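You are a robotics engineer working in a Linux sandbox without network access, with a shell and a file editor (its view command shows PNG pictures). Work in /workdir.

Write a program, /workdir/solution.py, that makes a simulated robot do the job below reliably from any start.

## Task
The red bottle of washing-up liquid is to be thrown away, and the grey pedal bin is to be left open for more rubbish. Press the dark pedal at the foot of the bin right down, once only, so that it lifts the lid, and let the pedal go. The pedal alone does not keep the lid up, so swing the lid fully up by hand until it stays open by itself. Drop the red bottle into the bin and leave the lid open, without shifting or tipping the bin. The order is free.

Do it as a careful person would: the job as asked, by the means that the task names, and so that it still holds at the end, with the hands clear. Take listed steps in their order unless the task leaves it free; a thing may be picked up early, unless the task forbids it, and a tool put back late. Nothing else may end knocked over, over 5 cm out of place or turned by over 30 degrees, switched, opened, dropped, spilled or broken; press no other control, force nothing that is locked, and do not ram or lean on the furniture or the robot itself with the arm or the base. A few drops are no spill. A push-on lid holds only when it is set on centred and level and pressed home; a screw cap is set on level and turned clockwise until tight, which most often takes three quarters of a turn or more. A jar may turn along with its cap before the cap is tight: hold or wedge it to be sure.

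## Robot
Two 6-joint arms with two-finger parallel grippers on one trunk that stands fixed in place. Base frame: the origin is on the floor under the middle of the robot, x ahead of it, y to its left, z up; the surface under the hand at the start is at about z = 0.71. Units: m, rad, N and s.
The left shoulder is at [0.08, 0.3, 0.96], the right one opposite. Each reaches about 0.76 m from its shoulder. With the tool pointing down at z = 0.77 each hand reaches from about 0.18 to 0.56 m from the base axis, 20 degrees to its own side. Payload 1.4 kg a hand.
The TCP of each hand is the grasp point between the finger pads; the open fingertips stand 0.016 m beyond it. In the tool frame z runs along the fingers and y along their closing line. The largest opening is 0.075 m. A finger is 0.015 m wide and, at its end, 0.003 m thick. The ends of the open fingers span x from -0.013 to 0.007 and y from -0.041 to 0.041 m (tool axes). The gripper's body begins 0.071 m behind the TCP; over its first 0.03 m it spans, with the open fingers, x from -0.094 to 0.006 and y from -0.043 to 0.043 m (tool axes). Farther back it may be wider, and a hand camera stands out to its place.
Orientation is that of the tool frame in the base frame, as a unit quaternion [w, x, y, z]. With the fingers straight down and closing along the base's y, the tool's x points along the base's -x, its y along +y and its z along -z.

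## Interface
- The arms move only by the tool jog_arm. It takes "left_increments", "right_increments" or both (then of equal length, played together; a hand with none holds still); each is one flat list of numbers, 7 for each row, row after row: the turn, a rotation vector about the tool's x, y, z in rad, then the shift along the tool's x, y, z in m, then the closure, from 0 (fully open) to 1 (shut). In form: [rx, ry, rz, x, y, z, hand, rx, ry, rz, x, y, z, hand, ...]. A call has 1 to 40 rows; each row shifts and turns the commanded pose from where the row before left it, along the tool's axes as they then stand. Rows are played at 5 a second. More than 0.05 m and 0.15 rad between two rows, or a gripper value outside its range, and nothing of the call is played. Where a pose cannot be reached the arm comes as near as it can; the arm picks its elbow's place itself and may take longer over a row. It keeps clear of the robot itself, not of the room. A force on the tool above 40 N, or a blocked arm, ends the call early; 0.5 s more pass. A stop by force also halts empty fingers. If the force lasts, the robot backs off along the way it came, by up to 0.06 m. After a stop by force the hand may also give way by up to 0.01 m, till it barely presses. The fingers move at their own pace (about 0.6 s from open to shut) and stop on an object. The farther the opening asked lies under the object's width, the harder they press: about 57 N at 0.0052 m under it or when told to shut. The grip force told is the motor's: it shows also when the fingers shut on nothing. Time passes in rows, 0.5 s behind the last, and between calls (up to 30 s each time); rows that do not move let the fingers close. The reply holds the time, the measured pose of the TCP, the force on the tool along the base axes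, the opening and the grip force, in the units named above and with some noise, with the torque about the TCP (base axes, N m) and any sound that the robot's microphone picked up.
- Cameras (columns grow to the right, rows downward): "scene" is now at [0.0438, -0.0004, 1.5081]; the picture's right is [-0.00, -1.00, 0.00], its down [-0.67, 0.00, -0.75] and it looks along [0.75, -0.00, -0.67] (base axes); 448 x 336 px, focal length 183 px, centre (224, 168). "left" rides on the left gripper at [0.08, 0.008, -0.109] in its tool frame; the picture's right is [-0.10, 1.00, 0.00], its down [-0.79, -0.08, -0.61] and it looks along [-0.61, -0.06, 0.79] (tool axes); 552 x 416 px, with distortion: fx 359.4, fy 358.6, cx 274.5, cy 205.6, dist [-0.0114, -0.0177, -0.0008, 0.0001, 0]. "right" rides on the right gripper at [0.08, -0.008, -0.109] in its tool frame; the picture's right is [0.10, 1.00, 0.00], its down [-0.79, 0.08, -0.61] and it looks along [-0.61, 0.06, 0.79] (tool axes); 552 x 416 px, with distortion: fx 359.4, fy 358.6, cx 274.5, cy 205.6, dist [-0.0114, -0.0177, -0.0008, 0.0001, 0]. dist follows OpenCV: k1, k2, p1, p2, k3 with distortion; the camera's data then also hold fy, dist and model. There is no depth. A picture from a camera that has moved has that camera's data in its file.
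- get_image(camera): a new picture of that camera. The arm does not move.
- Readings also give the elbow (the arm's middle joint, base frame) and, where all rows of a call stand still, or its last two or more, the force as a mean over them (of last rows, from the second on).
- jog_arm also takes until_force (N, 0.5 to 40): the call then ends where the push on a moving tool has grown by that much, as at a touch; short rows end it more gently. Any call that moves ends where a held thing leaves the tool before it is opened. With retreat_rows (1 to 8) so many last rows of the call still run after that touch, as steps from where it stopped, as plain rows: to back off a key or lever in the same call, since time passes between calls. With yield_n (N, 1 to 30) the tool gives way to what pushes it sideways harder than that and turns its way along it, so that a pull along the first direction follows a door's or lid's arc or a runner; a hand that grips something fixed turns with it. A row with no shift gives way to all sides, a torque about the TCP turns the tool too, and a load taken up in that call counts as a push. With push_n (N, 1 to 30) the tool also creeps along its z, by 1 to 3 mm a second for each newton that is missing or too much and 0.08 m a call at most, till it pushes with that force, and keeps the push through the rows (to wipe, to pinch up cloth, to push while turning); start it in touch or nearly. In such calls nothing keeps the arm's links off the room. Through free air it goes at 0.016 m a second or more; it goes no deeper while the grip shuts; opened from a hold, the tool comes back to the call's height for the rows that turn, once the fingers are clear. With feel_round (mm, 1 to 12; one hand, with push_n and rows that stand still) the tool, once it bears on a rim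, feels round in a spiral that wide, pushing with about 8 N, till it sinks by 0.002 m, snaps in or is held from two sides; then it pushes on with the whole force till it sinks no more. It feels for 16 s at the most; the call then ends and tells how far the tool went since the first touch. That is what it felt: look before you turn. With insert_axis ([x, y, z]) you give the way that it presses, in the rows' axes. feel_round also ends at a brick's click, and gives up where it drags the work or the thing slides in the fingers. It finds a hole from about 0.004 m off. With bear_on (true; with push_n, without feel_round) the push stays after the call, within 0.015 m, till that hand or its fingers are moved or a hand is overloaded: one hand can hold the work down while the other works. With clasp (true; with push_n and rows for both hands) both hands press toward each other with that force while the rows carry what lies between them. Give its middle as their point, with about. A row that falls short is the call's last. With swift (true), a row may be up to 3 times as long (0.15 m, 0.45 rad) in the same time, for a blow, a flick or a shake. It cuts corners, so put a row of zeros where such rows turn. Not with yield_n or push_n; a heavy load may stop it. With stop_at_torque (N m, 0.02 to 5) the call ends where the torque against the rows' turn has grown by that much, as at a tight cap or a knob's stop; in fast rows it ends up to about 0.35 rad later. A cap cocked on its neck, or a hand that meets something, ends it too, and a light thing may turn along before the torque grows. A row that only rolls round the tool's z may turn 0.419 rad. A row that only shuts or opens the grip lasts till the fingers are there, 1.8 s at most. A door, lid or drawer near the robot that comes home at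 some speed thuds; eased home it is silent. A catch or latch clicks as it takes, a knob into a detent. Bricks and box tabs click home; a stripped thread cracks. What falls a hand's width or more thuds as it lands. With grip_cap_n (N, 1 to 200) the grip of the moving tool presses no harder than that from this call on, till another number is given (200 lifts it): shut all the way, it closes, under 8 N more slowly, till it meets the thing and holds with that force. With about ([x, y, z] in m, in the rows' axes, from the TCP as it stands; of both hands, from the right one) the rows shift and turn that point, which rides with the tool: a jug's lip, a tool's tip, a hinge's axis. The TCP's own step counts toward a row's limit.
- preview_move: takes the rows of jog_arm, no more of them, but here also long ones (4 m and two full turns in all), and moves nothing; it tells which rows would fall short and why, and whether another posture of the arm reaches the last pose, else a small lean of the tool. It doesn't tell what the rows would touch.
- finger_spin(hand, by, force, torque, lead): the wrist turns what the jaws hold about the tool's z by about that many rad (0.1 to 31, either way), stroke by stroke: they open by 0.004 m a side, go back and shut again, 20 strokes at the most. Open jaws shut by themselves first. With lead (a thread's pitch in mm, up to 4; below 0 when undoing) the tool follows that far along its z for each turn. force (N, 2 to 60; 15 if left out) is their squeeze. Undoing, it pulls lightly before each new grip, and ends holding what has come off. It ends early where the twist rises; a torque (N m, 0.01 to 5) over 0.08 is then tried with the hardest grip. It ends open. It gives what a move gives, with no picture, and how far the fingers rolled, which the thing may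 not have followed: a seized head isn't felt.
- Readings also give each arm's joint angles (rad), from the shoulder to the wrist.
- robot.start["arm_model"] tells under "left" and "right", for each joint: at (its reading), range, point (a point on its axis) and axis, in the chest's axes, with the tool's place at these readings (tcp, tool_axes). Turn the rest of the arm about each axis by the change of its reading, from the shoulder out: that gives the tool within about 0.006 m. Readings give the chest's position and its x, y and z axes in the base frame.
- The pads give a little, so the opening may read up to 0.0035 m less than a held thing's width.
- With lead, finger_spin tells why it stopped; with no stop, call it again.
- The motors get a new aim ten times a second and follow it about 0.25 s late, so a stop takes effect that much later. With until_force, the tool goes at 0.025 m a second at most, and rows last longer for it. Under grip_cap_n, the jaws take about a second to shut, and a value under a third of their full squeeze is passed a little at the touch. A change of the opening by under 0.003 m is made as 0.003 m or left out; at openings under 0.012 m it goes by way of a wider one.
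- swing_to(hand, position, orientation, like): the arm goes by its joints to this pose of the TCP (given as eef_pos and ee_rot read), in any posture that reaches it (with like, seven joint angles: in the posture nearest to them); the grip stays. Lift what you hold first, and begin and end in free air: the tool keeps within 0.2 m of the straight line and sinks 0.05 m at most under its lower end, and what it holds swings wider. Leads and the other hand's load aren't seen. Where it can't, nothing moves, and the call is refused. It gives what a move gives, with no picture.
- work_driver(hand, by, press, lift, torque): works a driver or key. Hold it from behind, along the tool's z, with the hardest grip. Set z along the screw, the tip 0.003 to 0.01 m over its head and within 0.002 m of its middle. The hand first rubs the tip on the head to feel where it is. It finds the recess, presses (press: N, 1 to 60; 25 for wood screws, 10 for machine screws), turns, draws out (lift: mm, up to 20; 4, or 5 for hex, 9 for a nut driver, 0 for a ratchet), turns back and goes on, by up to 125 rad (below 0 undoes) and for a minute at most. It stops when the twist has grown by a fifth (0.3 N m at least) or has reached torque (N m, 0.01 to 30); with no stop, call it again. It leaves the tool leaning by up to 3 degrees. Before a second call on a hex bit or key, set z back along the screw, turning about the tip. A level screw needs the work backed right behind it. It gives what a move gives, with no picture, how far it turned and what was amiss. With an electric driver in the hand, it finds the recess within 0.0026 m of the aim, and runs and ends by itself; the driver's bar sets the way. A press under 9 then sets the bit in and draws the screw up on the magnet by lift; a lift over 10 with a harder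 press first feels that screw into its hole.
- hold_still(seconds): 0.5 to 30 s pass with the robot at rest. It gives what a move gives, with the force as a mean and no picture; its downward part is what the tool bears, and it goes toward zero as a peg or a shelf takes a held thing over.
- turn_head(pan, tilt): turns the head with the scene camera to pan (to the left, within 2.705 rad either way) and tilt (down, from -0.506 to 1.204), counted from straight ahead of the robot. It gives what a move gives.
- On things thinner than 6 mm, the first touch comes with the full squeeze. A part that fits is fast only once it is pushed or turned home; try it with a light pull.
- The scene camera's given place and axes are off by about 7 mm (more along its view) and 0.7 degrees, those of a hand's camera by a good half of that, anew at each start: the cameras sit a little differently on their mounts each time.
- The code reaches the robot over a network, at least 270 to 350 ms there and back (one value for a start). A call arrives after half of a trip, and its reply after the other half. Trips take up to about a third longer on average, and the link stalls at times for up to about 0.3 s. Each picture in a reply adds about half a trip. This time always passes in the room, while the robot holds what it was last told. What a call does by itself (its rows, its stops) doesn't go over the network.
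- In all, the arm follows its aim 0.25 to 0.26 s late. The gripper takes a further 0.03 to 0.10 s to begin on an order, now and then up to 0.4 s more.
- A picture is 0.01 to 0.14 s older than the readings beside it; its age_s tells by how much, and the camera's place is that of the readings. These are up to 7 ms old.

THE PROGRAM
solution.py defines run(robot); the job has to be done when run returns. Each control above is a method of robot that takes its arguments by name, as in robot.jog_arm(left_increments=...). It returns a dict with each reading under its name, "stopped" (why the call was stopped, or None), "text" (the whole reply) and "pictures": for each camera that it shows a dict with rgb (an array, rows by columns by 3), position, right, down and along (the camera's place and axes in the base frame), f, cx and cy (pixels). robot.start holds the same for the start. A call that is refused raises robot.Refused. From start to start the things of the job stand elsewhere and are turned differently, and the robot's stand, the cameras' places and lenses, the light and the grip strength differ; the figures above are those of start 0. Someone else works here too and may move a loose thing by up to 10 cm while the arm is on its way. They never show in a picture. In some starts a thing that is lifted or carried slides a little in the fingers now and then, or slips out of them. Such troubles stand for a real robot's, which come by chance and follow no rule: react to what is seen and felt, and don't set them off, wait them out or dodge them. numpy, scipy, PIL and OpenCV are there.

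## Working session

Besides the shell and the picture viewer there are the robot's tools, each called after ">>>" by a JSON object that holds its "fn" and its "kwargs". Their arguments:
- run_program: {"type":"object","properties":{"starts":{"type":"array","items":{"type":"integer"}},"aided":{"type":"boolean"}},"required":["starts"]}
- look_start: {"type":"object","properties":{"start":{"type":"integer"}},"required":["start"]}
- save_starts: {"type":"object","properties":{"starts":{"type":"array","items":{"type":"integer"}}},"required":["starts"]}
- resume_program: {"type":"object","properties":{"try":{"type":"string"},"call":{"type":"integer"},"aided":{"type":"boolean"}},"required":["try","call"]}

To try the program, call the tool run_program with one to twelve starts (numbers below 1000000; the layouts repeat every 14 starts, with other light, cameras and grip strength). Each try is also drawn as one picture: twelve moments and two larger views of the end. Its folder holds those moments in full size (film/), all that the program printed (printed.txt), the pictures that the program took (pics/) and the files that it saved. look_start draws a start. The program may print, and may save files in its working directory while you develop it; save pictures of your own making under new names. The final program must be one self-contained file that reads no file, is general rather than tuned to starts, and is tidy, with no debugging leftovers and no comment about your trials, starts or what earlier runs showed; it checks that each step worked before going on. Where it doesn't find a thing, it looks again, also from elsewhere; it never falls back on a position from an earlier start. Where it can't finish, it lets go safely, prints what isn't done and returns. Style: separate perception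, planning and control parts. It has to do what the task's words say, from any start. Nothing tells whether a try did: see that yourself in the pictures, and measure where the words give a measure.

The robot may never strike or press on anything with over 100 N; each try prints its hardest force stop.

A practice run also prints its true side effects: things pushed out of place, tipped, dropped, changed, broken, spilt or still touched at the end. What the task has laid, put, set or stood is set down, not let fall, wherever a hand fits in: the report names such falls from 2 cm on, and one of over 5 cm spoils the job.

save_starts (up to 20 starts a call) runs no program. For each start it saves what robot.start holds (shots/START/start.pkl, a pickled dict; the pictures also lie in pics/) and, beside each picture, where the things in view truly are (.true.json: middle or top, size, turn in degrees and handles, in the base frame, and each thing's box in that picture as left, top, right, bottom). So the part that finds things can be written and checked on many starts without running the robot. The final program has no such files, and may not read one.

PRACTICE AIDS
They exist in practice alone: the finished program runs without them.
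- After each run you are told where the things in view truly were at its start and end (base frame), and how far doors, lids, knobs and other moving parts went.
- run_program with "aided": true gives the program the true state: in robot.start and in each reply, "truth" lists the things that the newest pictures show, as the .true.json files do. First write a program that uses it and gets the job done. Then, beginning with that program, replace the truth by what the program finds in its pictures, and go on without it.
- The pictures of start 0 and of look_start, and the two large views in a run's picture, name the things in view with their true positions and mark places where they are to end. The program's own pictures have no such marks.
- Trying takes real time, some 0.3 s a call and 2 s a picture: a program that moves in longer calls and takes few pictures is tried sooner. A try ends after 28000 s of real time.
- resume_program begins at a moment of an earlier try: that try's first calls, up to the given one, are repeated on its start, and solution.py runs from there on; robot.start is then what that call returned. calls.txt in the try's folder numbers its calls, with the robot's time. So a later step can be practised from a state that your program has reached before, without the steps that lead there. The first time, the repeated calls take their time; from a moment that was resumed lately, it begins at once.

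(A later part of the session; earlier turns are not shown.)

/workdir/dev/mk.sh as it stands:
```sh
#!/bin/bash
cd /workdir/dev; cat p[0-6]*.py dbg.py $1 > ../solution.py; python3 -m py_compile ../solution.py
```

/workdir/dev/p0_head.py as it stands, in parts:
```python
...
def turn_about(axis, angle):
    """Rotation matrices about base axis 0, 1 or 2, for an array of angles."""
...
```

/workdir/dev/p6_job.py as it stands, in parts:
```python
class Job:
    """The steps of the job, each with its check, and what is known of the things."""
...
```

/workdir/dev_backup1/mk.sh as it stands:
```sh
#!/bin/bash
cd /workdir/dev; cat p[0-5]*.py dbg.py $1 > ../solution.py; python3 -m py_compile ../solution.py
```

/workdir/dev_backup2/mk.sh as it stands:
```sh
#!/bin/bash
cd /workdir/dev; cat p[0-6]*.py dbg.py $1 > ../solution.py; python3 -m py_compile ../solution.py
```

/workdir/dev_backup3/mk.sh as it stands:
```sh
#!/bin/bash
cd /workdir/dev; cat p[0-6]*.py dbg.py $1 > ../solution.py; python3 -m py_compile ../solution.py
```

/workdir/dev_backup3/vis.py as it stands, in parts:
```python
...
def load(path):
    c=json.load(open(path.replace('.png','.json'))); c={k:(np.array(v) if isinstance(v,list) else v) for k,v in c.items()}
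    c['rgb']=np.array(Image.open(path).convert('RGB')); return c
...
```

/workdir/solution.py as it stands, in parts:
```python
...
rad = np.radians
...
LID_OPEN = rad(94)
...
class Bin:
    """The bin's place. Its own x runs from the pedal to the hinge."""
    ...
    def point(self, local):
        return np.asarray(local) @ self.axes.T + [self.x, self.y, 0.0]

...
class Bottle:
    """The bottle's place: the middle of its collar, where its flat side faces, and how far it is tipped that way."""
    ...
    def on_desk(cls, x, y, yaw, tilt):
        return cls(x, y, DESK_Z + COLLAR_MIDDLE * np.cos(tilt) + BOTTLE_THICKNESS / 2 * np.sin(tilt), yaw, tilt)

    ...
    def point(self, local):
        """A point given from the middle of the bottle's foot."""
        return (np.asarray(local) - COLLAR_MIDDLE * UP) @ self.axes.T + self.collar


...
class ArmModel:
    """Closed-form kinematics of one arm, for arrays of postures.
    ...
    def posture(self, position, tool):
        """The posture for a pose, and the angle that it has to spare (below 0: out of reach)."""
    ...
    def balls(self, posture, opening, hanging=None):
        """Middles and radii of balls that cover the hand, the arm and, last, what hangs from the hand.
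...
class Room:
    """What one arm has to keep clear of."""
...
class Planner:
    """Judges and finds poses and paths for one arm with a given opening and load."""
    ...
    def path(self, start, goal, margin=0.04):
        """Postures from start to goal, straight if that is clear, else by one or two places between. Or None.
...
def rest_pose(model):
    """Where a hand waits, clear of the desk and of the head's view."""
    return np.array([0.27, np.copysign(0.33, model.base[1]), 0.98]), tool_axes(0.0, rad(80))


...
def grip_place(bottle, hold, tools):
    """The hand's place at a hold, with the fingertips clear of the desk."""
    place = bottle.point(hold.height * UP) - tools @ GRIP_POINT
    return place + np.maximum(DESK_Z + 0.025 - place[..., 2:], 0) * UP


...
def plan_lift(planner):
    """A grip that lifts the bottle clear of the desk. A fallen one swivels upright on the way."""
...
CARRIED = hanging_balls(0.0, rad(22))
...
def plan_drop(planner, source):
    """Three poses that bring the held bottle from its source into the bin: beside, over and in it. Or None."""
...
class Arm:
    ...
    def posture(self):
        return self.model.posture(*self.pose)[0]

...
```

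>>> {"fn": "run_program", "kwargs": {"starts": [100,101,102,103,104,105,106,107,108,109,110,111]}}

```text
start 100: the program ran to its end; ended at 202 s after 97 calls; force stops 0; side effects: none; picture: runs/020_start100/film.png
truly, at the start (base frame, m): pedal middle [0.35, -0.15, 0.749], turned to -0.0 degrees (shut 0.0, open 6.0); pedal bin lid middle [0.499, -0.15, 1.073], turned to -0.0 degrees (shut 0.0, open 94.0); washing-up liquid middle [0.436, 0.067, 0.822], turned 112.0 degrees; pedal bin middle [0.5, -0.15, 0.882], turned -90.0 degrees; nail brush middle [0.51, -0.545, 0.727], turned -102.0 degrees; right desk drawer middle [0.361, -0.54, 0.615], slid to 0.0 (shut 0.0, open 0.26); left desk drawer middle [0.361, -0.04, 0.615], slid to 0.0 (shut 0.0, open 0.26); sticker middle [0.662, -0.28, 0.71], turned -80.0 degrees; right trainer middle [0.712, 0.089, 0.758], turned -29.0 degrees; sponge middle [0.508, -0.665, 0.726]
truly, at the end (base frame, m): pedal middle [0.35, -0.15, 0.749], turned to -0.0 degrees (shut 0.0, open 6.0); pedal bin lid middle [0.648, -0.15, 1.184], turned to 94.0 degrees (shut 0.0, open 94.0); washing-up liquid middle [0.503, -0.149, 0.759], turned 40.0 degrees; pedal bin middle [0.5, -0.15, 0.882], turned -90.0 degrees; black tin lid middle [0.508, -0.435, 0.727], turned -90.0 degrees; black polish tin middle [0.508, -0.435, 0.719], turned -90.0 degrees; nail brush middle [0.51, -0.545, 0.727], turned -102.0 degrees; right desk drawer middle [0.361, -0.54, 0.615], slid to 0.0 (shut 0.0, open 0.26)
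truly, parts that move: pedal turns from 0 (shut) to 6 (open) degrees: -0 at the start, -0 to 6.5 on the way, -0 at the end; pedal bin lid turns from 0 (shut) to 94 (open) degrees: -0 at the start, -0 to 94 on the way, 94 at the end; right desk drawer slides from 0 (shut) to 260 (open) mm: 0 at the start, 0 to 0 on the way, 0 at the end; left desk drawer slides from 0 (shut) to 260 (open) mm: 0 at the start, 0 to 0 on the way, 0 at the end
Trouble with the bottle: the left arm was stopped: stopped in row 1 (left hand): the held thing left the tool; the commanded pose is now the measured one.
The bottle is in the bin and the lid stands open.

start 101: the program ran to its end; ended at 159 s after 75 calls; force stops 0; side effects: none; picture: runs/020_start101/film.png
truly, at the start (base frame, m): pedal middle [0.495, 0.0, 0.749], turned to -0.0 degrees (shut 0.0, open 6.0); pedal bin lid middle [0.6, -0.105, 1.073], turned to -0.0 degrees (shut 0.0, open 94.0); washing-up liquid middle [0.754, 0.206, 0.822], turned -151.0 degrees; pedal bin middle [0.601, -0.106, 0.882], turned -135.0 degrees; black tin lid middle [0.405, -0.313, 0.727], turned -135.0 degrees; black polish tin middle [0.405, -0.313, 0.719], turned -135.0 degrees; nail brush middle [0.329, -0.392, 0.727], turned -147.0 degrees; sponge middle [0.243, -0.476, 0.726]; sticker middle [0.624, -0.313, 0.71], turned -125.0 degrees; right desk drawer middle [0.227, -0.284, 0.615], slid to 0.0 (shut 0.0, open 0.26); yellow toothbrush middle [0.737, -0.262, 0.718], turned -25.0 degrees; left desk drawer middle [0.581, 0.07, 0.615], slid to 0.0 (shut 0.0, open 0.26); bar of soap middle [0.151, -0.575, 0.734], turned -135.0 degrees; soap dish middle [0.151, -0.575, 0.722], turned -135.0 degrees
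truly, at the end (base frame, m): pedal middle [0.496, 0.0, 0.749], turned to -0.0 degrees (shut 0.0, open 6.0); pedal bin lid middle [0.706, -0.211, 1.184], turned to 94.0 degrees (shut 0.0, open 94.0); washing-up liquid middle [0.652, -0.111, 0.847], turned 178.0 degrees; pedal bin middle [0.602, -0.106, 0.882], turned -135.0 degrees; nail brush middle [0.329, -0.392, 0.727], turned -147.0 degrees; black tin lid middle [0.405, -0.313, 0.727], turned -135.0 degrees; black polish tin middle [0.405, -0.313, 0.719], turned -135.0 degrees; sponge middle [0.243, -0.476, 0.726]; bar of soap middle [0.151, -0.575, 0.734], turned -135.0 degrees; right desk drawer middle [0.227, -0.284, 0.615], slid to 0.0 (shut 0.0, open 0.26); soap dish middle [0.151, -0.575, 0.722], turned -135.0 degrees
truly, parts that move: pedal turns from 0 (shut) to 6 (open) degrees: -0 at the start, -0 to 6.5 on the way, -0 at the end; pedal bin lid turns from 0 (shut) to 94 (open) degrees: -0 at the start, -0 to 94 on the way, 94 at the end; right desk drawer slides from 0 (shut) to 260 (open) mm: 0 at the start, 0 to 0 on the way, 0 at the end; left desk drawer slides from 0 (shut) to 260 (open) mm: 0 at the start, 0 to 0 on the way, 0 at the end
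The bottle is in the bin and the lid stands open.

start 102: the program ran to its end; ended at 156 s after 75 calls; force stops 0; side effects: none; picture: runs/020_start102/film.png
truly, at the start (base frame, m): pedal middle [0.4, -0.1, 0.749], turned to -0.0 degrees (shut 0.0, open 6.0); pedal bin lid middle [0.549, -0.1, 1.073], turned to -0.0 degrees (shut 0.0, open 94.0); washing-up liquid middle [0.466, 0.152, 0.822], turned -112.0 degrees; pedal bin middle [0.55, -0.1, 0.882], turned -90.0 degrees; black tin lid middle [0.558, -0.385, 0.727], turned -90.0 degrees; black polish tin middle [0.558, -0.385, 0.719], turned -90.0 degrees; nail brush middle [0.56, -0.495, 0.727], turned -102.0 degrees; right desk drawer middle [0.411, -0.49, 0.615], slid to 0.0 (shut 0.0, open 0.26); sticker middle [0.712, -0.23, 0.71], turned -80.0 degrees; sponge middle [0.558, -0.615, 0.726]; left desk drawer middle [0.411, 0.01, 0.615], slid to 0.0 (shut 0.0, open 0.26); right trainer middle [0.762, 0.139, 0.758], turned -29.0 degrees; yellow toothbrush middle [0.757, -0.114, 0.718], turned 20.0 degrees
truly, at the end (base frame, m): pedal middle [0.4, -0.1, 0.749], turned to -0.0 degrees (shut 0.0, open 6.0); pedal bin lid middle [0.698, -0.1, 1.184], turned to 94.0 degrees (shut 0.0, open 94.0); washing-up liquid middle [0.597, -0.143, 0.846], turned -133.0 degrees; pedal bin middle [0.55, -0.1, 0.882], turned -90.0 degrees; black tin lid middle [0.558, -0.385, 0.727], turned -90.0 degrees; black polish tin middle [0.558, -0.385, 0.719], turned -90.0 degrees; nail brush middle [0.56, -0.495, 0.727], turned -102.0 degrees; right desk drawer middle [0.411, -0.49, 0.615], slid to 0.0 (shut 0.0, open 0.26)
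truly, parts that move: pedal turns from 0 (shut) to 6 (open) degrees: -0 at the start, -0 to 6.5 on the way, -0 at the end; pedal bin lid turns from 0 (shut) to 94 (open) degrees: -0 at the start, -0 to 94 on the way, 94 at the end; right desk drawer slides from 0 (shut) to 260 (open) mm: 0 at the start, 0 to 0 on the way, 0 at the end; left desk drawer slides from 0 (shut) to 260 (open) mm: 0 at the start, 0 to 0 on the way, 0 at the end
The bottle is in the bin and the lid stands open.

start 103: the program ran to its end; ended at 165 s after 78 calls; force stops 0; side effects: none; picture: runs/020_start103/film.png
truly, at the start (base frame, m): pedal middle [0.4, -0.1, 0.749], turned to -0.0 degrees (shut 0.0, open 6.0); pedal bin lid middle [0.549, -0.1, 1.073], turned to -0.0 degrees (shut 0.0, open 94.0); washing-up liquid middle [0.516, 0.098, 0.822], turned 163.0 degrees; pedal bin middle [0.55, -0.1, 0.882], turned -90.0 degrees; black tin lid middle [0.558, -0.385, 0.727], turned -90.0 degrees; black polish tin middle [0.558, -0.385, 0.719], turned -90.0 degrees; nail brush middle [0.56, -0.495, 0.727], turned -102.0 degrees; right desk drawer middle [0.411, -0.49, 0.615], slid to 0.0 (shut 0.0, open 0.26); sticker middle [0.712, -0.23, 0.71], turned -80.0 degrees; sponge middle [0.558, -0.615, 0.726]; left desk drawer middle [0.411, 0.01, 0.615], slid to 0.0 (shut 0.0, open 0.26); right trainer middle [0.762, 0.139, 0.758], turned -29.0 degrees
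truly, at the end (base frame, m): pedal middle [0.401, -0.1, 0.749], turned to -0.0 degrees (shut 0.0, open 6.0); pedal bin lid middle [0.698, -0.1, 1.184], turned to 94.0 degrees (shut 0.0, open 94.0); washing-up liquid middle [0.596, -0.116, 0.846], turned 158.0 degrees; pedal bin middle [0.551, -0.1, 0.882], turned -90.0 degrees; black tin lid middle [0.558, -0.385, 0.727], turned -90.0 degrees; black polish tin middle [0.558, -0.385, 0.719], turned -90.0 degrees; nail brush middle [0.56, -0.495, 0.727], turned -102.0 degrees; right desk drawer middle [0.411, -0.49, 0.615], slid to 0.0 (shut 0.0, open 0.26)
truly, parts that move: pedal turns from 0 (shut) to 6 (open) degrees: -0 at the start, -0 to 6.5 on the way, -0 at the end; pedal bin lid turns from 0 (shut) to 94 (open) degrees: -0 at the start, -0 to 94 on the way, 94 at the end; right desk drawer slides from 0 (shut) to 260 (open) mm: 0 at the start, 0 to 0 on the way, 0 at the end; left desk drawer slides from 0 (shut) to 260 (open) mm: 0 at the start, 0 to 0 on the way, 0 at the end
The bottle is in the bin and the lid stands open.

start 104: the program ran to its end; ended at 155 s after 74 calls; force stops 0; side effects: none; picture: runs/020_start104/film.png
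truly, at the start (base frame, m): pedal middle [0.495, -0.071, 0.749], turned to -0.0 degrees (shut 0.0, open 6.0); pedal bin lid middle [0.6, -0.176, 1.073], turned to -0.0 degrees (shut 0.0, open 94.0); washing-up liquid middle [0.7, 0.02, 0.822], turned 104.0 degrees; pedal bin middle [0.601, -0.177, 0.882], turned -135.0 degrees; black tin lid middle [0.405, -0.384, 0.727], turned -135.0 degrees; black polish tin middle [0.405, -0.384, 0.719], turned -135.0 degrees; nail brush middle [0.329, -0.463, 0.727], turned -147.0 degrees; right desk drawer middle [0.227, -0.355, 0.615], slid to 0.0 (shut 0.0, open 0.26); sponge middle [0.243, -0.547, 0.726]; sticker middle [0.624, -0.383, 0.71], turned -125.0 degrees; bar of soap middle [0.151, -0.646, 0.734], turned -135.0 degrees; soap dish middle [0.151, -0.646, 0.722], turned -135.0 degrees; left desk drawer middle [0.581, -0.001, 0.615], slid to 0.0 (shut 0.0, open 0.26)
truly, at the end (base frame, m): pedal middle [0.495, -0.072, 0.749], turned to -0.0 degrees (shut 0.0, open 6.0); pedal bin lid middle [0.705, -0.283, 1.184], turned to 94.0 degrees (shut 0.0, open 94.0); washing-up liquid middle [0.601, -0.181, 0.759], turned -27.0 degrees; pedal bin middle [0.6, -0.178, 0.882], turned -135.0 degrees; nail brush middle [0.329, -0.463, 0.727], turned -147.0 degrees; black tin lid middle [0.405, -0.384, 0.727], turned -135.0 degrees; black polish tin middle [0.405, -0.384, 0.719], turned -135.0 degrees; sponge middle [0.243, -0.547, 0.726]; right desk drawer middle [0.227, -0.355, 0.615], slid to 0.0 (shut 0.0, open 0.26); bar of soap middle [0.151, -0.646, 0.734], turned -135.0 degrees; soap dish middle [0.151, -0.646, 0.722], turned -135.0 degrees; sticker middle [0.624, -0.383, 0.71], turned -125.0 degrees
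truly, parts that move: pedal turns from 0 (shut) to 6 (open) degrees: -0 at the start, -0 to 6.5 on the way, -0 at the end; pedal bin lid turns from 0 (shut) to 94 (open) degrees: -0 at the start, -0 to 94 on the way, 94 at the end; right desk drawer slides from 0 (shut) to 260 (open) mm: 0 at the start, 0 to 0 on the way, 0 at the end; left desk drawer slides from 0 (shut) to 260 (open) mm: 0 at the start, 0 to 0 on the way, 0 at the end
The bottle is in the bin and the lid stands open.

start 105: the program ran to its end; ended at 161 s after 74 calls; force stops 0; side effects: none; picture: runs/020_start105/film.png
truly, at the start (base frame, m): pedal middle [0.4, -0.1, 0.749], turned to -0.0 degrees (shut 0.0, open 6.0); pedal bin lid middle [0.549, -0.1, 1.073], turned to -0.0 degrees (shut 0.0, open 94.0); washing-up liquid middle [0.513, 0.164, 0.822], turned -24.0 degrees; pedal bin middle [0.55, -0.1, 0.882], turned -90.0 degrees; black tin lid middle [0.558, -0.385, 0.727], turned -90.0 degrees; black polish tin middle [0.558, -0.385, 0.719], turned -90.0 degrees; nail brush middle [0.56, -0.495, 0.727], turned -102.0 degrees; right desk drawer middle [0.411, -0.49, 0.615], slid to 0.0 (shut 0.0, open 0.26); sticker middle [0.712, -0.23, 0.71], turned -80.0 degrees; sponge middle [0.558, -0.615, 0.726]; left desk drawer middle [0.411, 0.01, 0.615], slid to 0.0 (shut 0.0, open 0.26); right trainer middle [0.762, 0.139, 0.758], turned -29.0 degrees; yellow toothbrush middle [0.757, -0.114, 0.718], turned 20.0 degrees
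truly, at the end (base frame, m): pedal middle [0.4, -0.099, 0.749], turned to -0.0 degrees (shut 0.0, open 6.0); pedal bin lid middle [0.698, -0.099, 1.184], turned to 94.0 degrees (shut 0.0, open 94.0); washing-up liquid middle [0.523, -0.069, 0.847], turned -53.0 degrees; pedal bin middle [0.55, -0.099, 0.882], turned -90.0 degrees; black tin lid middle [0.558, -0.385, 0.727], turned -90.0 degrees; black polish tin middle [0.558, -0.385, 0.719], turned -90.0 degrees; nail brush middle [0.56, -0.495, 0.727], turned -102.0 degrees; right desk drawer middle [0.411, -0.49, 0.615], slid to 0.0 (shut 0.0, open 0.26)
truly, parts that move: pedal turns from 0 (shut) to 6 (open) degrees: -0 at the start, -0 to 6.5 on the way, -0 at the end; pedal bin lid turns from 0 (shut) to 94 (open) degrees: -0 at the start, -0 to 94 on the way, 94 at the end; right desk drawer slides from 0 (shut) to 260 (open) mm: 0 at the start, 0 to 0 on the way, 0 at the end; left desk drawer slides from 0 (shut) to 260 (open) mm: 0 at the start, 0 to 0 on the way, 0 at the end
The bottle is in the bin and the lid stands open.

start 106: the program ran to its end; ended at 161 s after 78 calls; force stops 0; side effects: none; picture: runs/020_start106/film.png
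truly, at the start (base frame, m): pedal middle [0.4, -0.1, 0.749], turned to -0.0 degrees (shut 0.0, open 6.0); pedal bin lid middle [0.549, -0.1, 1.073], turned to -0.0 degrees (shut 0.0, open 94.0); washing-up liquid middle [0.526, 0.187, 0.822], turned 154.0 degrees; pedal bin middle [0.55, -0.1, 0.882], turned -90.0 degrees; black tin lid middle [0.558, -0.385, 0.727], turned -90.0 degrees; black polish tin middle [0.558, -0.385, 0.719], turned -90.0 degrees; nail brush middle [0.56, -0.495, 0.727], turned -102.0 degrees; right desk drawer middle [0.411, -0.49, 0.615], slid to 0.0 (shut 0.0, open 0.26); sticker middle [0.712, -0.23, 0.71], turned -80.0 degrees; sponge middle [0.558, -0.615, 0.726]; left desk drawer middle [0.411, 0.01, 0.615], slid to 0.0 (shut 0.0, open 0.26); right trainer middle [0.762, 0.139, 0.758], turned -29.0 degrees
truly, at the end (base frame, m): pedal middle [0.4, -0.1, 0.749], turned to -0.0 degrees (shut 0.0, open 6.0); pedal bin lid middle [0.698, -0.1, 1.184], turned to 94.0 degrees (shut 0.0, open 94.0); washing-up liquid middle [0.511, -0.062, 0.846], turned 131.0 degrees; pedal bin middle [0.55, -0.1, 0.882], turned -90.0 degrees; black tin lid middle [0.558, -0.385, 0.727], turned -90.0 degrees; black polish tin middle [0.558, -0.385, 0.719], turned -90.0 degrees; nail brush middle [0.56, -0.495, 0.727], turned -102.0 degrees; right desk drawer middle [0.411, -0.49, 0.615], slid to 0.0 (shut 0.0, open 0.26)
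truly, parts that move: pedal turns from 0 (shut) to 6 (open) degrees: -0 at the start, -0 to 6.5 on the way, -0 at the end; pedal bin lid turns from 0 (shut) to 94 (open) degrees: -0 at the start, -0 to 94 on the way, 94 at the end; right desk drawer slides from 0 (shut) to 260 (open) mm: 0 at the start, 0 to 0 on the way, 0 at the end; left desk drawer slides from 0 (shut) to 260 (open) mm: 0 at the start, 0 to 0 on the way, 0 at the end
The bottle is in the bin and the lid stands open.

start 107: the program ran to its end; ended at 159 s after 78 calls; force stops 0; side effects: none; picture: runs/020_start107/film.png
truly, at the start (base frame, m): pedal middle [0.4, -0.1, 0.749], turned to -0.0 degrees (shut 0.0, open 6.0); pedal bin lid middle [0.549, -0.1, 1.073], turned to -0.0 degrees (shut 0.0, open 94.0); washing-up liquid middle [0.436, 0.21, 0.822], turned 50.0 degrees; pedal bin middle [0.55, -0.1, 0.882], turned -90.0 degrees; black tin lid middle [0.558, -0.385, 0.727], turned -90.0 degrees; black polish tin middle [0.558, -0.385, 0.719], turned -90.0 degrees; nail brush middle [0.56, -0.495, 0.727], turned -102.0 degrees; right desk drawer middle [0.411, -0.49, 0.615], slid to 0.0 (shut 0.0, open 0.26); sticker middle [0.712, -0.23, 0.71], turned -80.0 degrees; sponge middle [0.558, -0.615, 0.726]; left desk drawer middle [0.411, 0.01, 0.615], slid to 0.0 (shut 0.0, open 0.26); right trainer middle [0.762, 0.139, 0.758], turned -29.0 degrees
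truly, at the end (base frame, m): pedal middle [0.4, -0.1, 0.749], turned to -0.0 degrees (shut 0.0, open 6.0); pedal bin lid middle [0.698, -0.1, 1.184], turned to 94.0 degrees (shut 0.0, open 94.0); washing-up liquid middle [0.551, -0.098, 0.759], turned 104.0 degrees; pedal bin middle [0.55, -0.1, 0.882], turned -90.0 degrees; black tin lid middle [0.558, -0.385, 0.727], turned -90.0 degrees; black polish tin middle [0.558, -0.385, 0.719], turned -90.0 degrees; nail brush middle [0.56, -0.495, 0.727], turned -102.0 degrees; right desk drawer middle [0.411, -0.49, 0.615], slid to 0.0 (shut 0.0, open 0.26)
truly, parts that move: pedal turns from 0 (shut) to 6 (open) degrees: -0 at the start, -0 to 6.5 on the way, -0 at the end; pedal bin lid turns from 0 (shut) to 94 (open) degrees: -0 at the start, -0 to 94 on the way, 94 at the end; right desk drawer slides from 0 (shut) to 260 (open) mm: 0 at the start, 0 to 0 on the way, 0 at the end; left desk drawer slides from 0 (shut) to 260 (open) mm: 0 at the start, 0 to 0 on the way, 0 at the end
The bottle is in the bin and the lid stands open.

start 108: the program ran to its end; ended at 160 s after 76 calls; force stops 0; side effects: none; picture: runs/020_start108/film.png
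truly, at the start (base frame, m): pedal middle [0.4, -0.1, 0.749], turned to -0.0 degrees (shut 0.0, open 6.0); pedal bin lid middle [0.549, -0.1, 1.073], turned to -0.0 degrees (shut 0.0, open 94.0); washing-up liquid middle [0.466, 0.211, 0.822], turned 59.0 degrees; pedal bin middle [0.55, -0.1, 0.882], turned -90.0 degrees; black tin lid middle [0.558, -0.385, 0.727], turned -90.0 degrees; black polish tin middle [0.558, -0.385, 0.719], turned -90.0 degrees; nail brush middle [0.56, -0.495, 0.727], turned -102.0 degrees; right desk drawer middle [0.411, -0.49, 0.615], slid to 0.0 (shut 0.0, open 0.26); sticker middle [0.712, -0.23, 0.71], turned -80.0 degrees; sponge middle [0.558, -0.615, 0.726]; left desk drawer middle [0.411, 0.01, 0.615], slid to 0.0 (shut 0.0, open 0.26); right trainer middle [0.762, 0.139, 0.758], turned -29.0 degrees; yellow toothbrush middle [0.757, -0.114, 0.718], turned 20.0 degrees
truly, at the end (base frame, m): pedal middle [0.4, -0.1, 0.749], turned to -0.0 degrees (shut 0.0, open 6.0); pedal bin lid middle [0.698, -0.1, 1.184], turned to 94.0 degrees (shut 0.0, open 94.0); washing-up liquid middle [0.588, -0.046, 0.85], turned 32.0 degrees; pedal bin middle [0.55, -0.1, 0.882], turned -90.0 degrees; black tin lid middle [0.558, -0.385, 0.727], turned -90.0 degrees; black polish tin middle [0.558, -0.385, 0.719], turned -90.0 degrees; nail brush middle [0.56, -0.495, 0.727], turned -102.0 degrees; right desk drawer middle [0.411, -0.49, 0.615], slid to 0.0 (shut 0.0, open 0.26)
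truly, parts that move: pedal turns from 0 (shut) to 6 (open) degrees: -0 at the start, -0 to 6.5 on the way, -0 at the end; pedal bin lid turns from 0 (shut) to 94 (open) degrees: -0 at the start, -0 to 94 on the way, 94 at the end; right desk drawer slides from 0 (shut) to 260 (open) mm: 0 at the start, 0 to 0 on the way, 0 at the end; left desk drawer slides from 0 (shut) to 260 (open) mm: 0 at the start, 0 to 0 on the way, 0 at the end
The bottle is in the bin and the lid stands open.

start 109: the program ran to its end; ended at 170 s after 75 calls; force stops 0; side effects: none; picture: runs/020_start109/film.png
truly, at the start (base frame, m): pedal middle [0.392, -0.071, 0.749], turned to -0.0 degrees (shut 0.0, open 6.0); pedal bin lid middle [0.539, -0.095, 1.073], turned to -0.0 degrees (shut 0.0, open 94.0); washing-up liquid middle [0.512, 0.191, 0.822], turned -26.0 degrees; pedal bin middle [0.54, -0.095, 0.882], turned -99.0 degrees; black tin lid middle [0.608, -0.335, 0.727], turned -90.0 degrees; black polish tin middle [0.608, -0.335, 0.719], turned -90.0 degrees; nail brush middle [0.61, -0.445, 0.727], turned -102.0 degrees; right desk drawer middle [0.461, -0.44, 0.615], slid to 0.0 (shut 0.0, open 0.26); left desk drawer middle [0.461, 0.06, 0.615], slid to 0.0 (shut 0.0, open 0.26); sponge middle [0.608, -0.565, 0.726]; sticker middle [0.762, -0.18, 0.71], turned -80.0 degrees; right trainer middle [0.812, 0.189, 0.758], turned -29.0 degrees
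truly, at the end (base frame, m): pedal middle [0.392, -0.07, 0.749], turned to -0.0 degrees (shut 0.0, open 6.0); pedal bin lid middle [0.686, -0.119, 1.184], turned to 94.0 degrees (shut 0.0, open 94.0); washing-up liquid middle [0.491, -0.052, 0.847], turned -53.0 degrees; pedal bin middle [0.54, -0.095, 0.882], turned -99.0 degrees; black tin lid middle [0.608, -0.335, 0.727], turned -90.0 degrees; right desk drawer middle [0.461, -0.44, 0.615], slid to 0.0 (shut 0.0, open 0.26); black polish tin middle [0.608, -0.335, 0.719], turned -90.0 degrees; nail brush middle [0.61, -0.445, 0.727], turned -102.0 degrees
truly, parts that move: pedal turns from 0 (shut) to 6 (open) degrees: -0 at the start, -0 to 6.5 on the way, -0 at the end; pedal bin lid turns from 0 (shut) to 94 (open) degrees: -0 at the start, -0 to 94 on the way, 94 at the end; right desk drawer slides from 0 (shut) to 260 (open) mm: 0 at the start, 0 to 0 on the way, 0 at the end; left desk drawer slides from 0 (shut) to 260 (open) mm: 0 at the start, 0 to 0 on the way, 0 at the end
The bottle is in the bin and the lid stands open.

start 110: the program ran to its end; ended at 162 s after 76 calls; force stops 0; side effects: none; picture: runs/020_start110/film.png
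truly, at the start (base frame, m): pedal middle [0.4, -0.1, 0.749], turned to -0.0 degrees (shut 0.0, open 6.0); pedal bin lid middle [0.549, -0.1, 1.073], turned to -0.0 degrees (shut 0.0, open 94.0); washing-up liquid middle [0.51, 0.231, 0.822], turned -159.0 degrees; pedal bin middle [0.55, -0.1, 0.882], turned -90.0 degrees; black tin lid middle [0.558, -0.385, 0.727], turned -90.0 degrees; black polish tin middle [0.558, -0.385, 0.719], turned -90.0 degrees; nail brush middle [0.56, -0.495, 0.727], turned -102.0 degrees; right desk drawer middle [0.411, -0.49, 0.615], slid to 0.0 (shut 0.0, open 0.26); sticker middle [0.712, -0.23, 0.71], turned -80.0 degrees; sponge middle [0.558, -0.615, 0.726]; left desk drawer middle [0.411, 0.01, 0.615], slid to 0.0 (shut 0.0, open 0.26); right trainer middle [0.762, 0.139, 0.758], turned -29.0 degrees; yellow toothbrush middle [0.757, -0.114, 0.718], turned 20.0 degrees
truly, at the end (base frame, m): pedal middle [0.4, -0.1, 0.749], turned to -0.0 degrees (shut 0.0, open 6.0); pedal bin lid middle [0.698, -0.1, 1.184], turned to 94.0 degrees (shut 0.0, open 94.0); washing-up liquid middle [0.503, -0.057, 0.847], turned -179.0 degrees; pedal bin middle [0.55, -0.1, 0.882], turned -90.0 degrees; black tin lid middle [0.558, -0.385, 0.727], turned -90.0 degrees; black polish tin middle [0.558, -0.385, 0.719], turned -90.0 degrees; nail brush middle [0.56, -0.495, 0.727], turned -102.0 degrees; right desk drawer middle [0.411, -0.49, 0.615], slid to 0.0 (shut 0.0, open 0.26)
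truly, parts that move: pedal turns from 0 (shut) to 6 (open) degrees: -0 at the start, -0 to 6.5 on the way, -0 at the end; pedal bin lid turns from 0 (shut) to 94 (open) degrees: -0 at the start, -0 to 94 on the way, 94 at the end; right desk drawer slides from 0 (shut) to 260 (open) mm: 0 at the start, 0 to 0 on the way, 0 at the end; left desk drawer slides from 0 (shut) to 260 (open) mm: 0 at the start, 0 to 0 on the way, 0 at the end
The bottle is in the bin and the lid stands open.

start 111: the program ran to its end; ended at 156 s after 73 calls; force stops 0; side effects: none; picture: runs/020_start111/film.png
truly, at the start (base frame, m): pedal middle [0.4, -0.1, 0.749], turned to -0.0 degrees (shut 0.0, open 6.0); pedal bin lid middle [0.549, -0.1, 1.073], turned to -0.0 degrees (shut 0.0, open 94.0); washing-up liquid middle [0.432, 0.245, 0.822], turned -177.0 degrees; pedal bin middle [0.55, -0.1, 0.882], turned -90.0 degrees; black tin lid middle [0.558, -0.385, 0.727], turned -90.0 degrees; black polish tin middle [0.558, -0.385, 0.719], turned -90.0 degrees; nail brush middle [0.56, -0.495, 0.727], turned -102.0 degrees; right desk drawer middle [0.411, -0.49, 0.615], slid to 0.0 (shut 0.0, open 0.26); sticker middle [0.712, -0.23, 0.71], turned -80.0 degrees; sponge middle [0.558, -0.615, 0.726]; left desk drawer middle [0.411, 0.01, 0.615], slid to 0.0 (shut 0.0, open 0.26)
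truly, at the end (base frame, m): pedal middle [0.4, -0.1, 0.749], turned to -0.0 degrees (shut 0.0, open 6.0); pedal bin lid middle [0.698, -0.1, 1.184], turned to 94.0 degrees (shut 0.0, open 94.0); washing-up liquid middle [0.553, -0.1, 0.759], turned 60.0 degrees; pedal bin middle [0.55, -0.1, 0.882], turned -90.0 degrees; black tin lid middle [0.558, -0.385, 0.727], turned -90.0 degrees; black polish tin middle [0.558, -0.385, 0.719], turned -90.0 degrees; nail brush middle [0.56, -0.495, 0.727], turned -102.0 degrees; right desk drawer middle [0.411, -0.49, 0.615], slid to 0.0 (shut 0.0, open 0.26)
truly, parts that move: pedal turns from 0 (shut) to 6 (open) degrees: -0 at the start, -0 to 6.5 on the way, -0 at the end; pedal bin lid turns from 0 (shut) to 94 (open) degrees: -0 at the start, -0 to 94 on the way, 94 at the end; right desk drawer slides from 0 (shut) to 260 (open) mm: 0 at the start, 0 to 0 on the way, 0 at the end; left desk drawer slides from 0 (shut) to 260 (open) mm: 0 at the start, 0 to 0 on the way, 0 at the end
The bottle is in the bin and the lid stands open.
```

View /workdir/runs/020_start100/film.png

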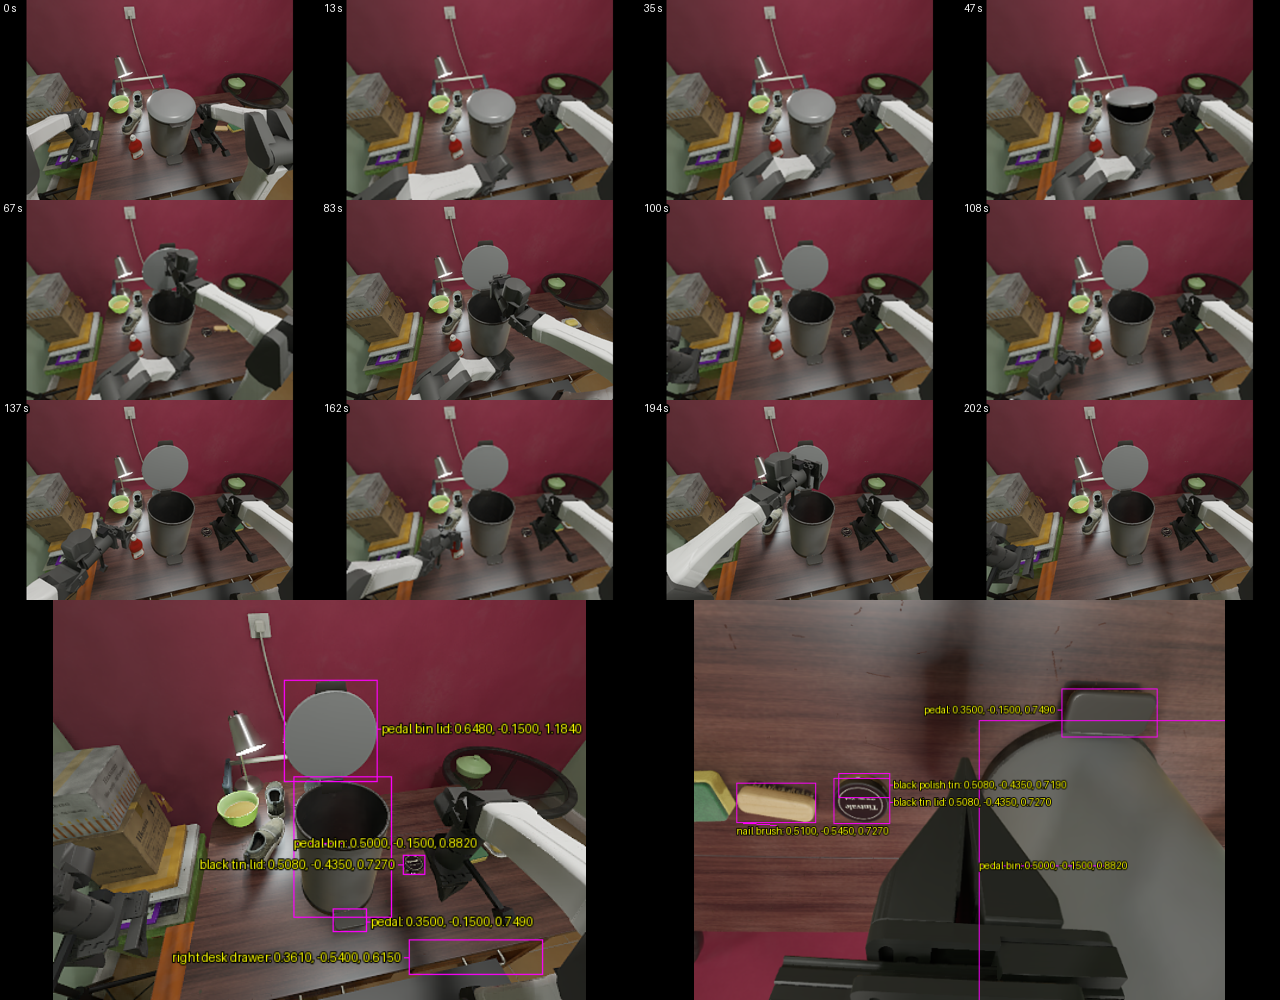

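```bash
cd /workdir && cp solution.py solution_v1_unaided12.py && mkdir -p keep && mv solution_v1_unaided12.py keep/ && sed -n '50,80p' runs/020_start100/calls.txt | tr '\n' ';'
```

```text
50 100.7 s get_image;51 101.4 s get_image;52 104.3 s jog_arm;53 108.2 s jog_arm;54 108.5 s get_image;55 111.8 s jog_arm;56 112.1 s get_image;57 115.2 s jog_arm;58 115.5 s get_image;59 118.9 s jog_arm;60 119.3 s get_image;61 122.6 s jog_arm;62 124.6 s jog_arm;63 127.2 s jog_arm;64 128.0 s jog_arm;65 129.8 s hold_still;66 131.2 s jog_arm;67 133.1 s hold_still;68 136.5 s jog_arm;69 136.9 s get_image;70 142.6 s jog_arm;71 142.9 s get_image;72 145.3 s jog_arm;73 149.1 s jog_arm;74 149.5 s get_image;75 152.6 s jog_arm;76 152.9 s get_image;77 155.8 s jog_arm;78 156.2 s get_image;79 159.3 s jog_arm;80 159.6 s get_image;
```

```bash
cd /workdir && sed -n 1,25p dev/t_plan.py | cut -c1-170; cat > dev/t_cover.py <<'EOF'
import sys,pickle,os; sys.path.insert(0,'/workdir'); os.chdir('/tmp')
from solution import *
start=pickle.load(open('/workdir/runs/018_start57/log.pkl','rb'))[0][2]
M={s:ArmModel(start,s) for s in('left','right')}
rest={s:M[s].posture(*rest_pose(M[s]))[0] for s in M}
def planner(s,b,w,op=0.0,hang=None):
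    o='left' if s=='right' else 'right'
    return Planner(M[s],Room(b,w,M[o].balls(rest[o],0.0)),op,hang)
stands={'A':(0.55,-0.1,0),'B':(0.5,-0.15,0),'C':(0.601,-0.106,-45),'D':(0.601,-0.177,-45),'E':(0.6,-0.05,0)}
for name in sys.argv[1]:
    x,y,yaw=stands[name]; b=Bin(x,y,rad(yaw),LID_OPEN); print(name)
    for dx in (0.08,0.04,0.0,-0.04,-0.08,-0.12,-0.16,-0.2):
        row=''
        for dy in (0.44,0.40,0.36,0.32,0.28,0.24,0.2,0.17):
            p=b.point([dx,dy,0]); w=Bottle.on_desk(p[0],p[1],0.0,0.0); c='.'
            for s in ('left','right'):
                if not plan_drop(planner(s,b,w),w.collar): continue
                g=plan_lift(planner(s,b,w,0.075))
                if g.merit>0.012:
                    goal,sp=M[s].posture(grip_place(w,g.hold,g.tool)+g.tool@(0.015,0,-0.1),g.tool)
                    ok=sp>0 and planner(s,b,w,0.075).path(rest[s],goal) is not None
                    up=M[s].posture(grip_place(w,g.hold,g.tool)+g.step,g.tool)[0]
                    be=M[s].posture(*plan_drop(planner(s,b,None),w.collar)[0])[0]
                    ok2=planner(s,b,None,0.03,CARRIED).path(up,be) is not None
                    c=s[0].upper() if ok and ok2 else 'p' if not ok else 'q'; break
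            row+=c+' '
        print(f'{dx:6.2f}',row,flush=True)
EOF
(python3 dev/t_cover.py ABE > /tmp/a.txt & python3 dev/t_cover.py CD > /tmp/b.txt; wait); cat /tmp/a.txt /tmp/b.txt
```

```text
import sys,pickle,json,time; sys.path.insert(0,'dev')
exec(''.join(open(f'dev/{f}.py').read() for f in('p0_head','p1_shapes','p3_arm','p4_plan')))
from lib0 import quat_to_mat
np.set_printoptions(precision=3,suppress=True,linewidth=200)
def hpr(R):
    h=np.arctan2(R[1,2],R[0,2]); p=-np.arcsin(R[2,2]); L=tool_axes(h,p).T@R
    return np.degrees([h,p,np.arctan2(L[1,0],L[0,0])]).round()
def layout(s):
    st=pickle.load(open(f'shots/{s}/start.pkl','rb')); T={t['name']:t for t in json.load(open(f'shots/{s}/pics/000_scene.true.json'))['things']}
    b=Bin(*T['pedal bin']['centre'][:2],rad(T['pedal bin']['yaw']+90),0.0); w=T['washing-up liquid']
    return st,b,Bottle(*w['centre'][:2],STANDING_Z,rad(w['yaw']+90),0.0)
if __name__=='__main__':
  for s in range(14):
    st,b,bo=layout(s)
    M={k:ArmModel(st,k) for k in('left','right')}
    far=(np.array([[0,0,5.]]),np.array([0.]))
    P=Planner(M['left'],Room(b,bo,far),0.0); R,m=plan_press(P)
    lk=[round(float(P.merit((b.point(PRESS_POINT)-R@FINGERTIP-k*R[:,2])[None],R[None])[0]),3) for k in (0.07,0.09,0.12)]
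    P=Planner(M['left'],Room(replace(b,lid=LID_OPEN),bo,far),0.075); G,g=plan_grip(P)
    D=plan_drop(Planner(M['left'],Room(replace(b,lid=LID_OPEN),None,far),0.03),bo.collar)
    print(s,bo.collar[:2],'press',hpr(R),round(m,3),lk,'grip',hpr(G),round(g,3),'drop',*[f'{p}{hpr(T)[1]}' for p,T in D],round(float(M['left'].posture(*D[1])[1]),2))
A
  0.08 L L L L L L L L 
  0.04 L L L L L L L L 
  0.00 L L L L L L L q 
 -0.04 L L L L L L L q 
 -0.08 L L L L L L L L 
 -0.12 L L L L L L L L 
 -0.16 L L L L L L L L 
 -0.20 L L L L L L L L 
B
  0.08 L L L L L L L L 
  0.04 L L L L L L L L 
  0.00 L L L L L L L L 
 -0.04 L L L L L L L L 
 -0.08 L L L L L L L L 
 -0.12 L L L L L L L L 
 -0.16 L L L L L L L L 
 -0.20 L L L L L L L L 
E
  0.08 L L L L L L L L 
  0.04 L L L L L L L L 
  0.00 L L L L L L L L 
 -0.04 L L L L L L L L 
 -0.08 L L L L L L L L 
 -0.12 L L L L L L L L 
 -0.16 L L L L L L L q 
 -0.20 L L L L L L L L 
C
  0.08 . . . . . . . . 
  0.04 . . . . . . . . 
  0.00 . . . . . L . . 
 -0.04 . . . L L L L . 
 -0.08 . . . L L L L L 
 -0.12 . . L L L L L L 
 -0.16 . L L L L L L L 
 -0.20 L L L L L L L L 
D
  0.08 . . . . . . . . 
  0.04 . . . . . . . . 
  0.00 . . . . . . . . 
 -0.04 . . . . L L L . 
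 -0.08 . . . L L L L L 
 -0.12 . . L L L L L L 
 -0.16 . L L L L L L L 
 -0.20 L L L L L L L L 
```

```bash
cd /workdir && cat > dev/r_stale.py <<'EOF'

# dev only: the first estimate of the bottle is out of date
plain_choose=Job.choose_grip
def stale_choose(job):
    if not hasattr(job,'stale'):
        job.stale=True; b=job.bottle; rng=np.random.default_rng(int(abs(b.x)*1e7))
        while True:
            a=rng.uniform(0,2*np.pi); r=rng.uniform(0.03,0.1); d=r*turn_about(2,a)[:,0]
            job.bottle=replace(b,x=b.x+d[0],y=b.y+d[1])
            if np.hypot(job.bottle.x-job.bin.x,job.bottle.y-job.bin.y)>0.19:
                try: plain_choose(job); break
                except Unfinished: pass
        print('stale by',d[:2].round(3))
    return plain_choose(job)
Job.choose_grip=stale_choose
EOF
dev/mk.sh r_stale.py
```

```text
(no output)
```

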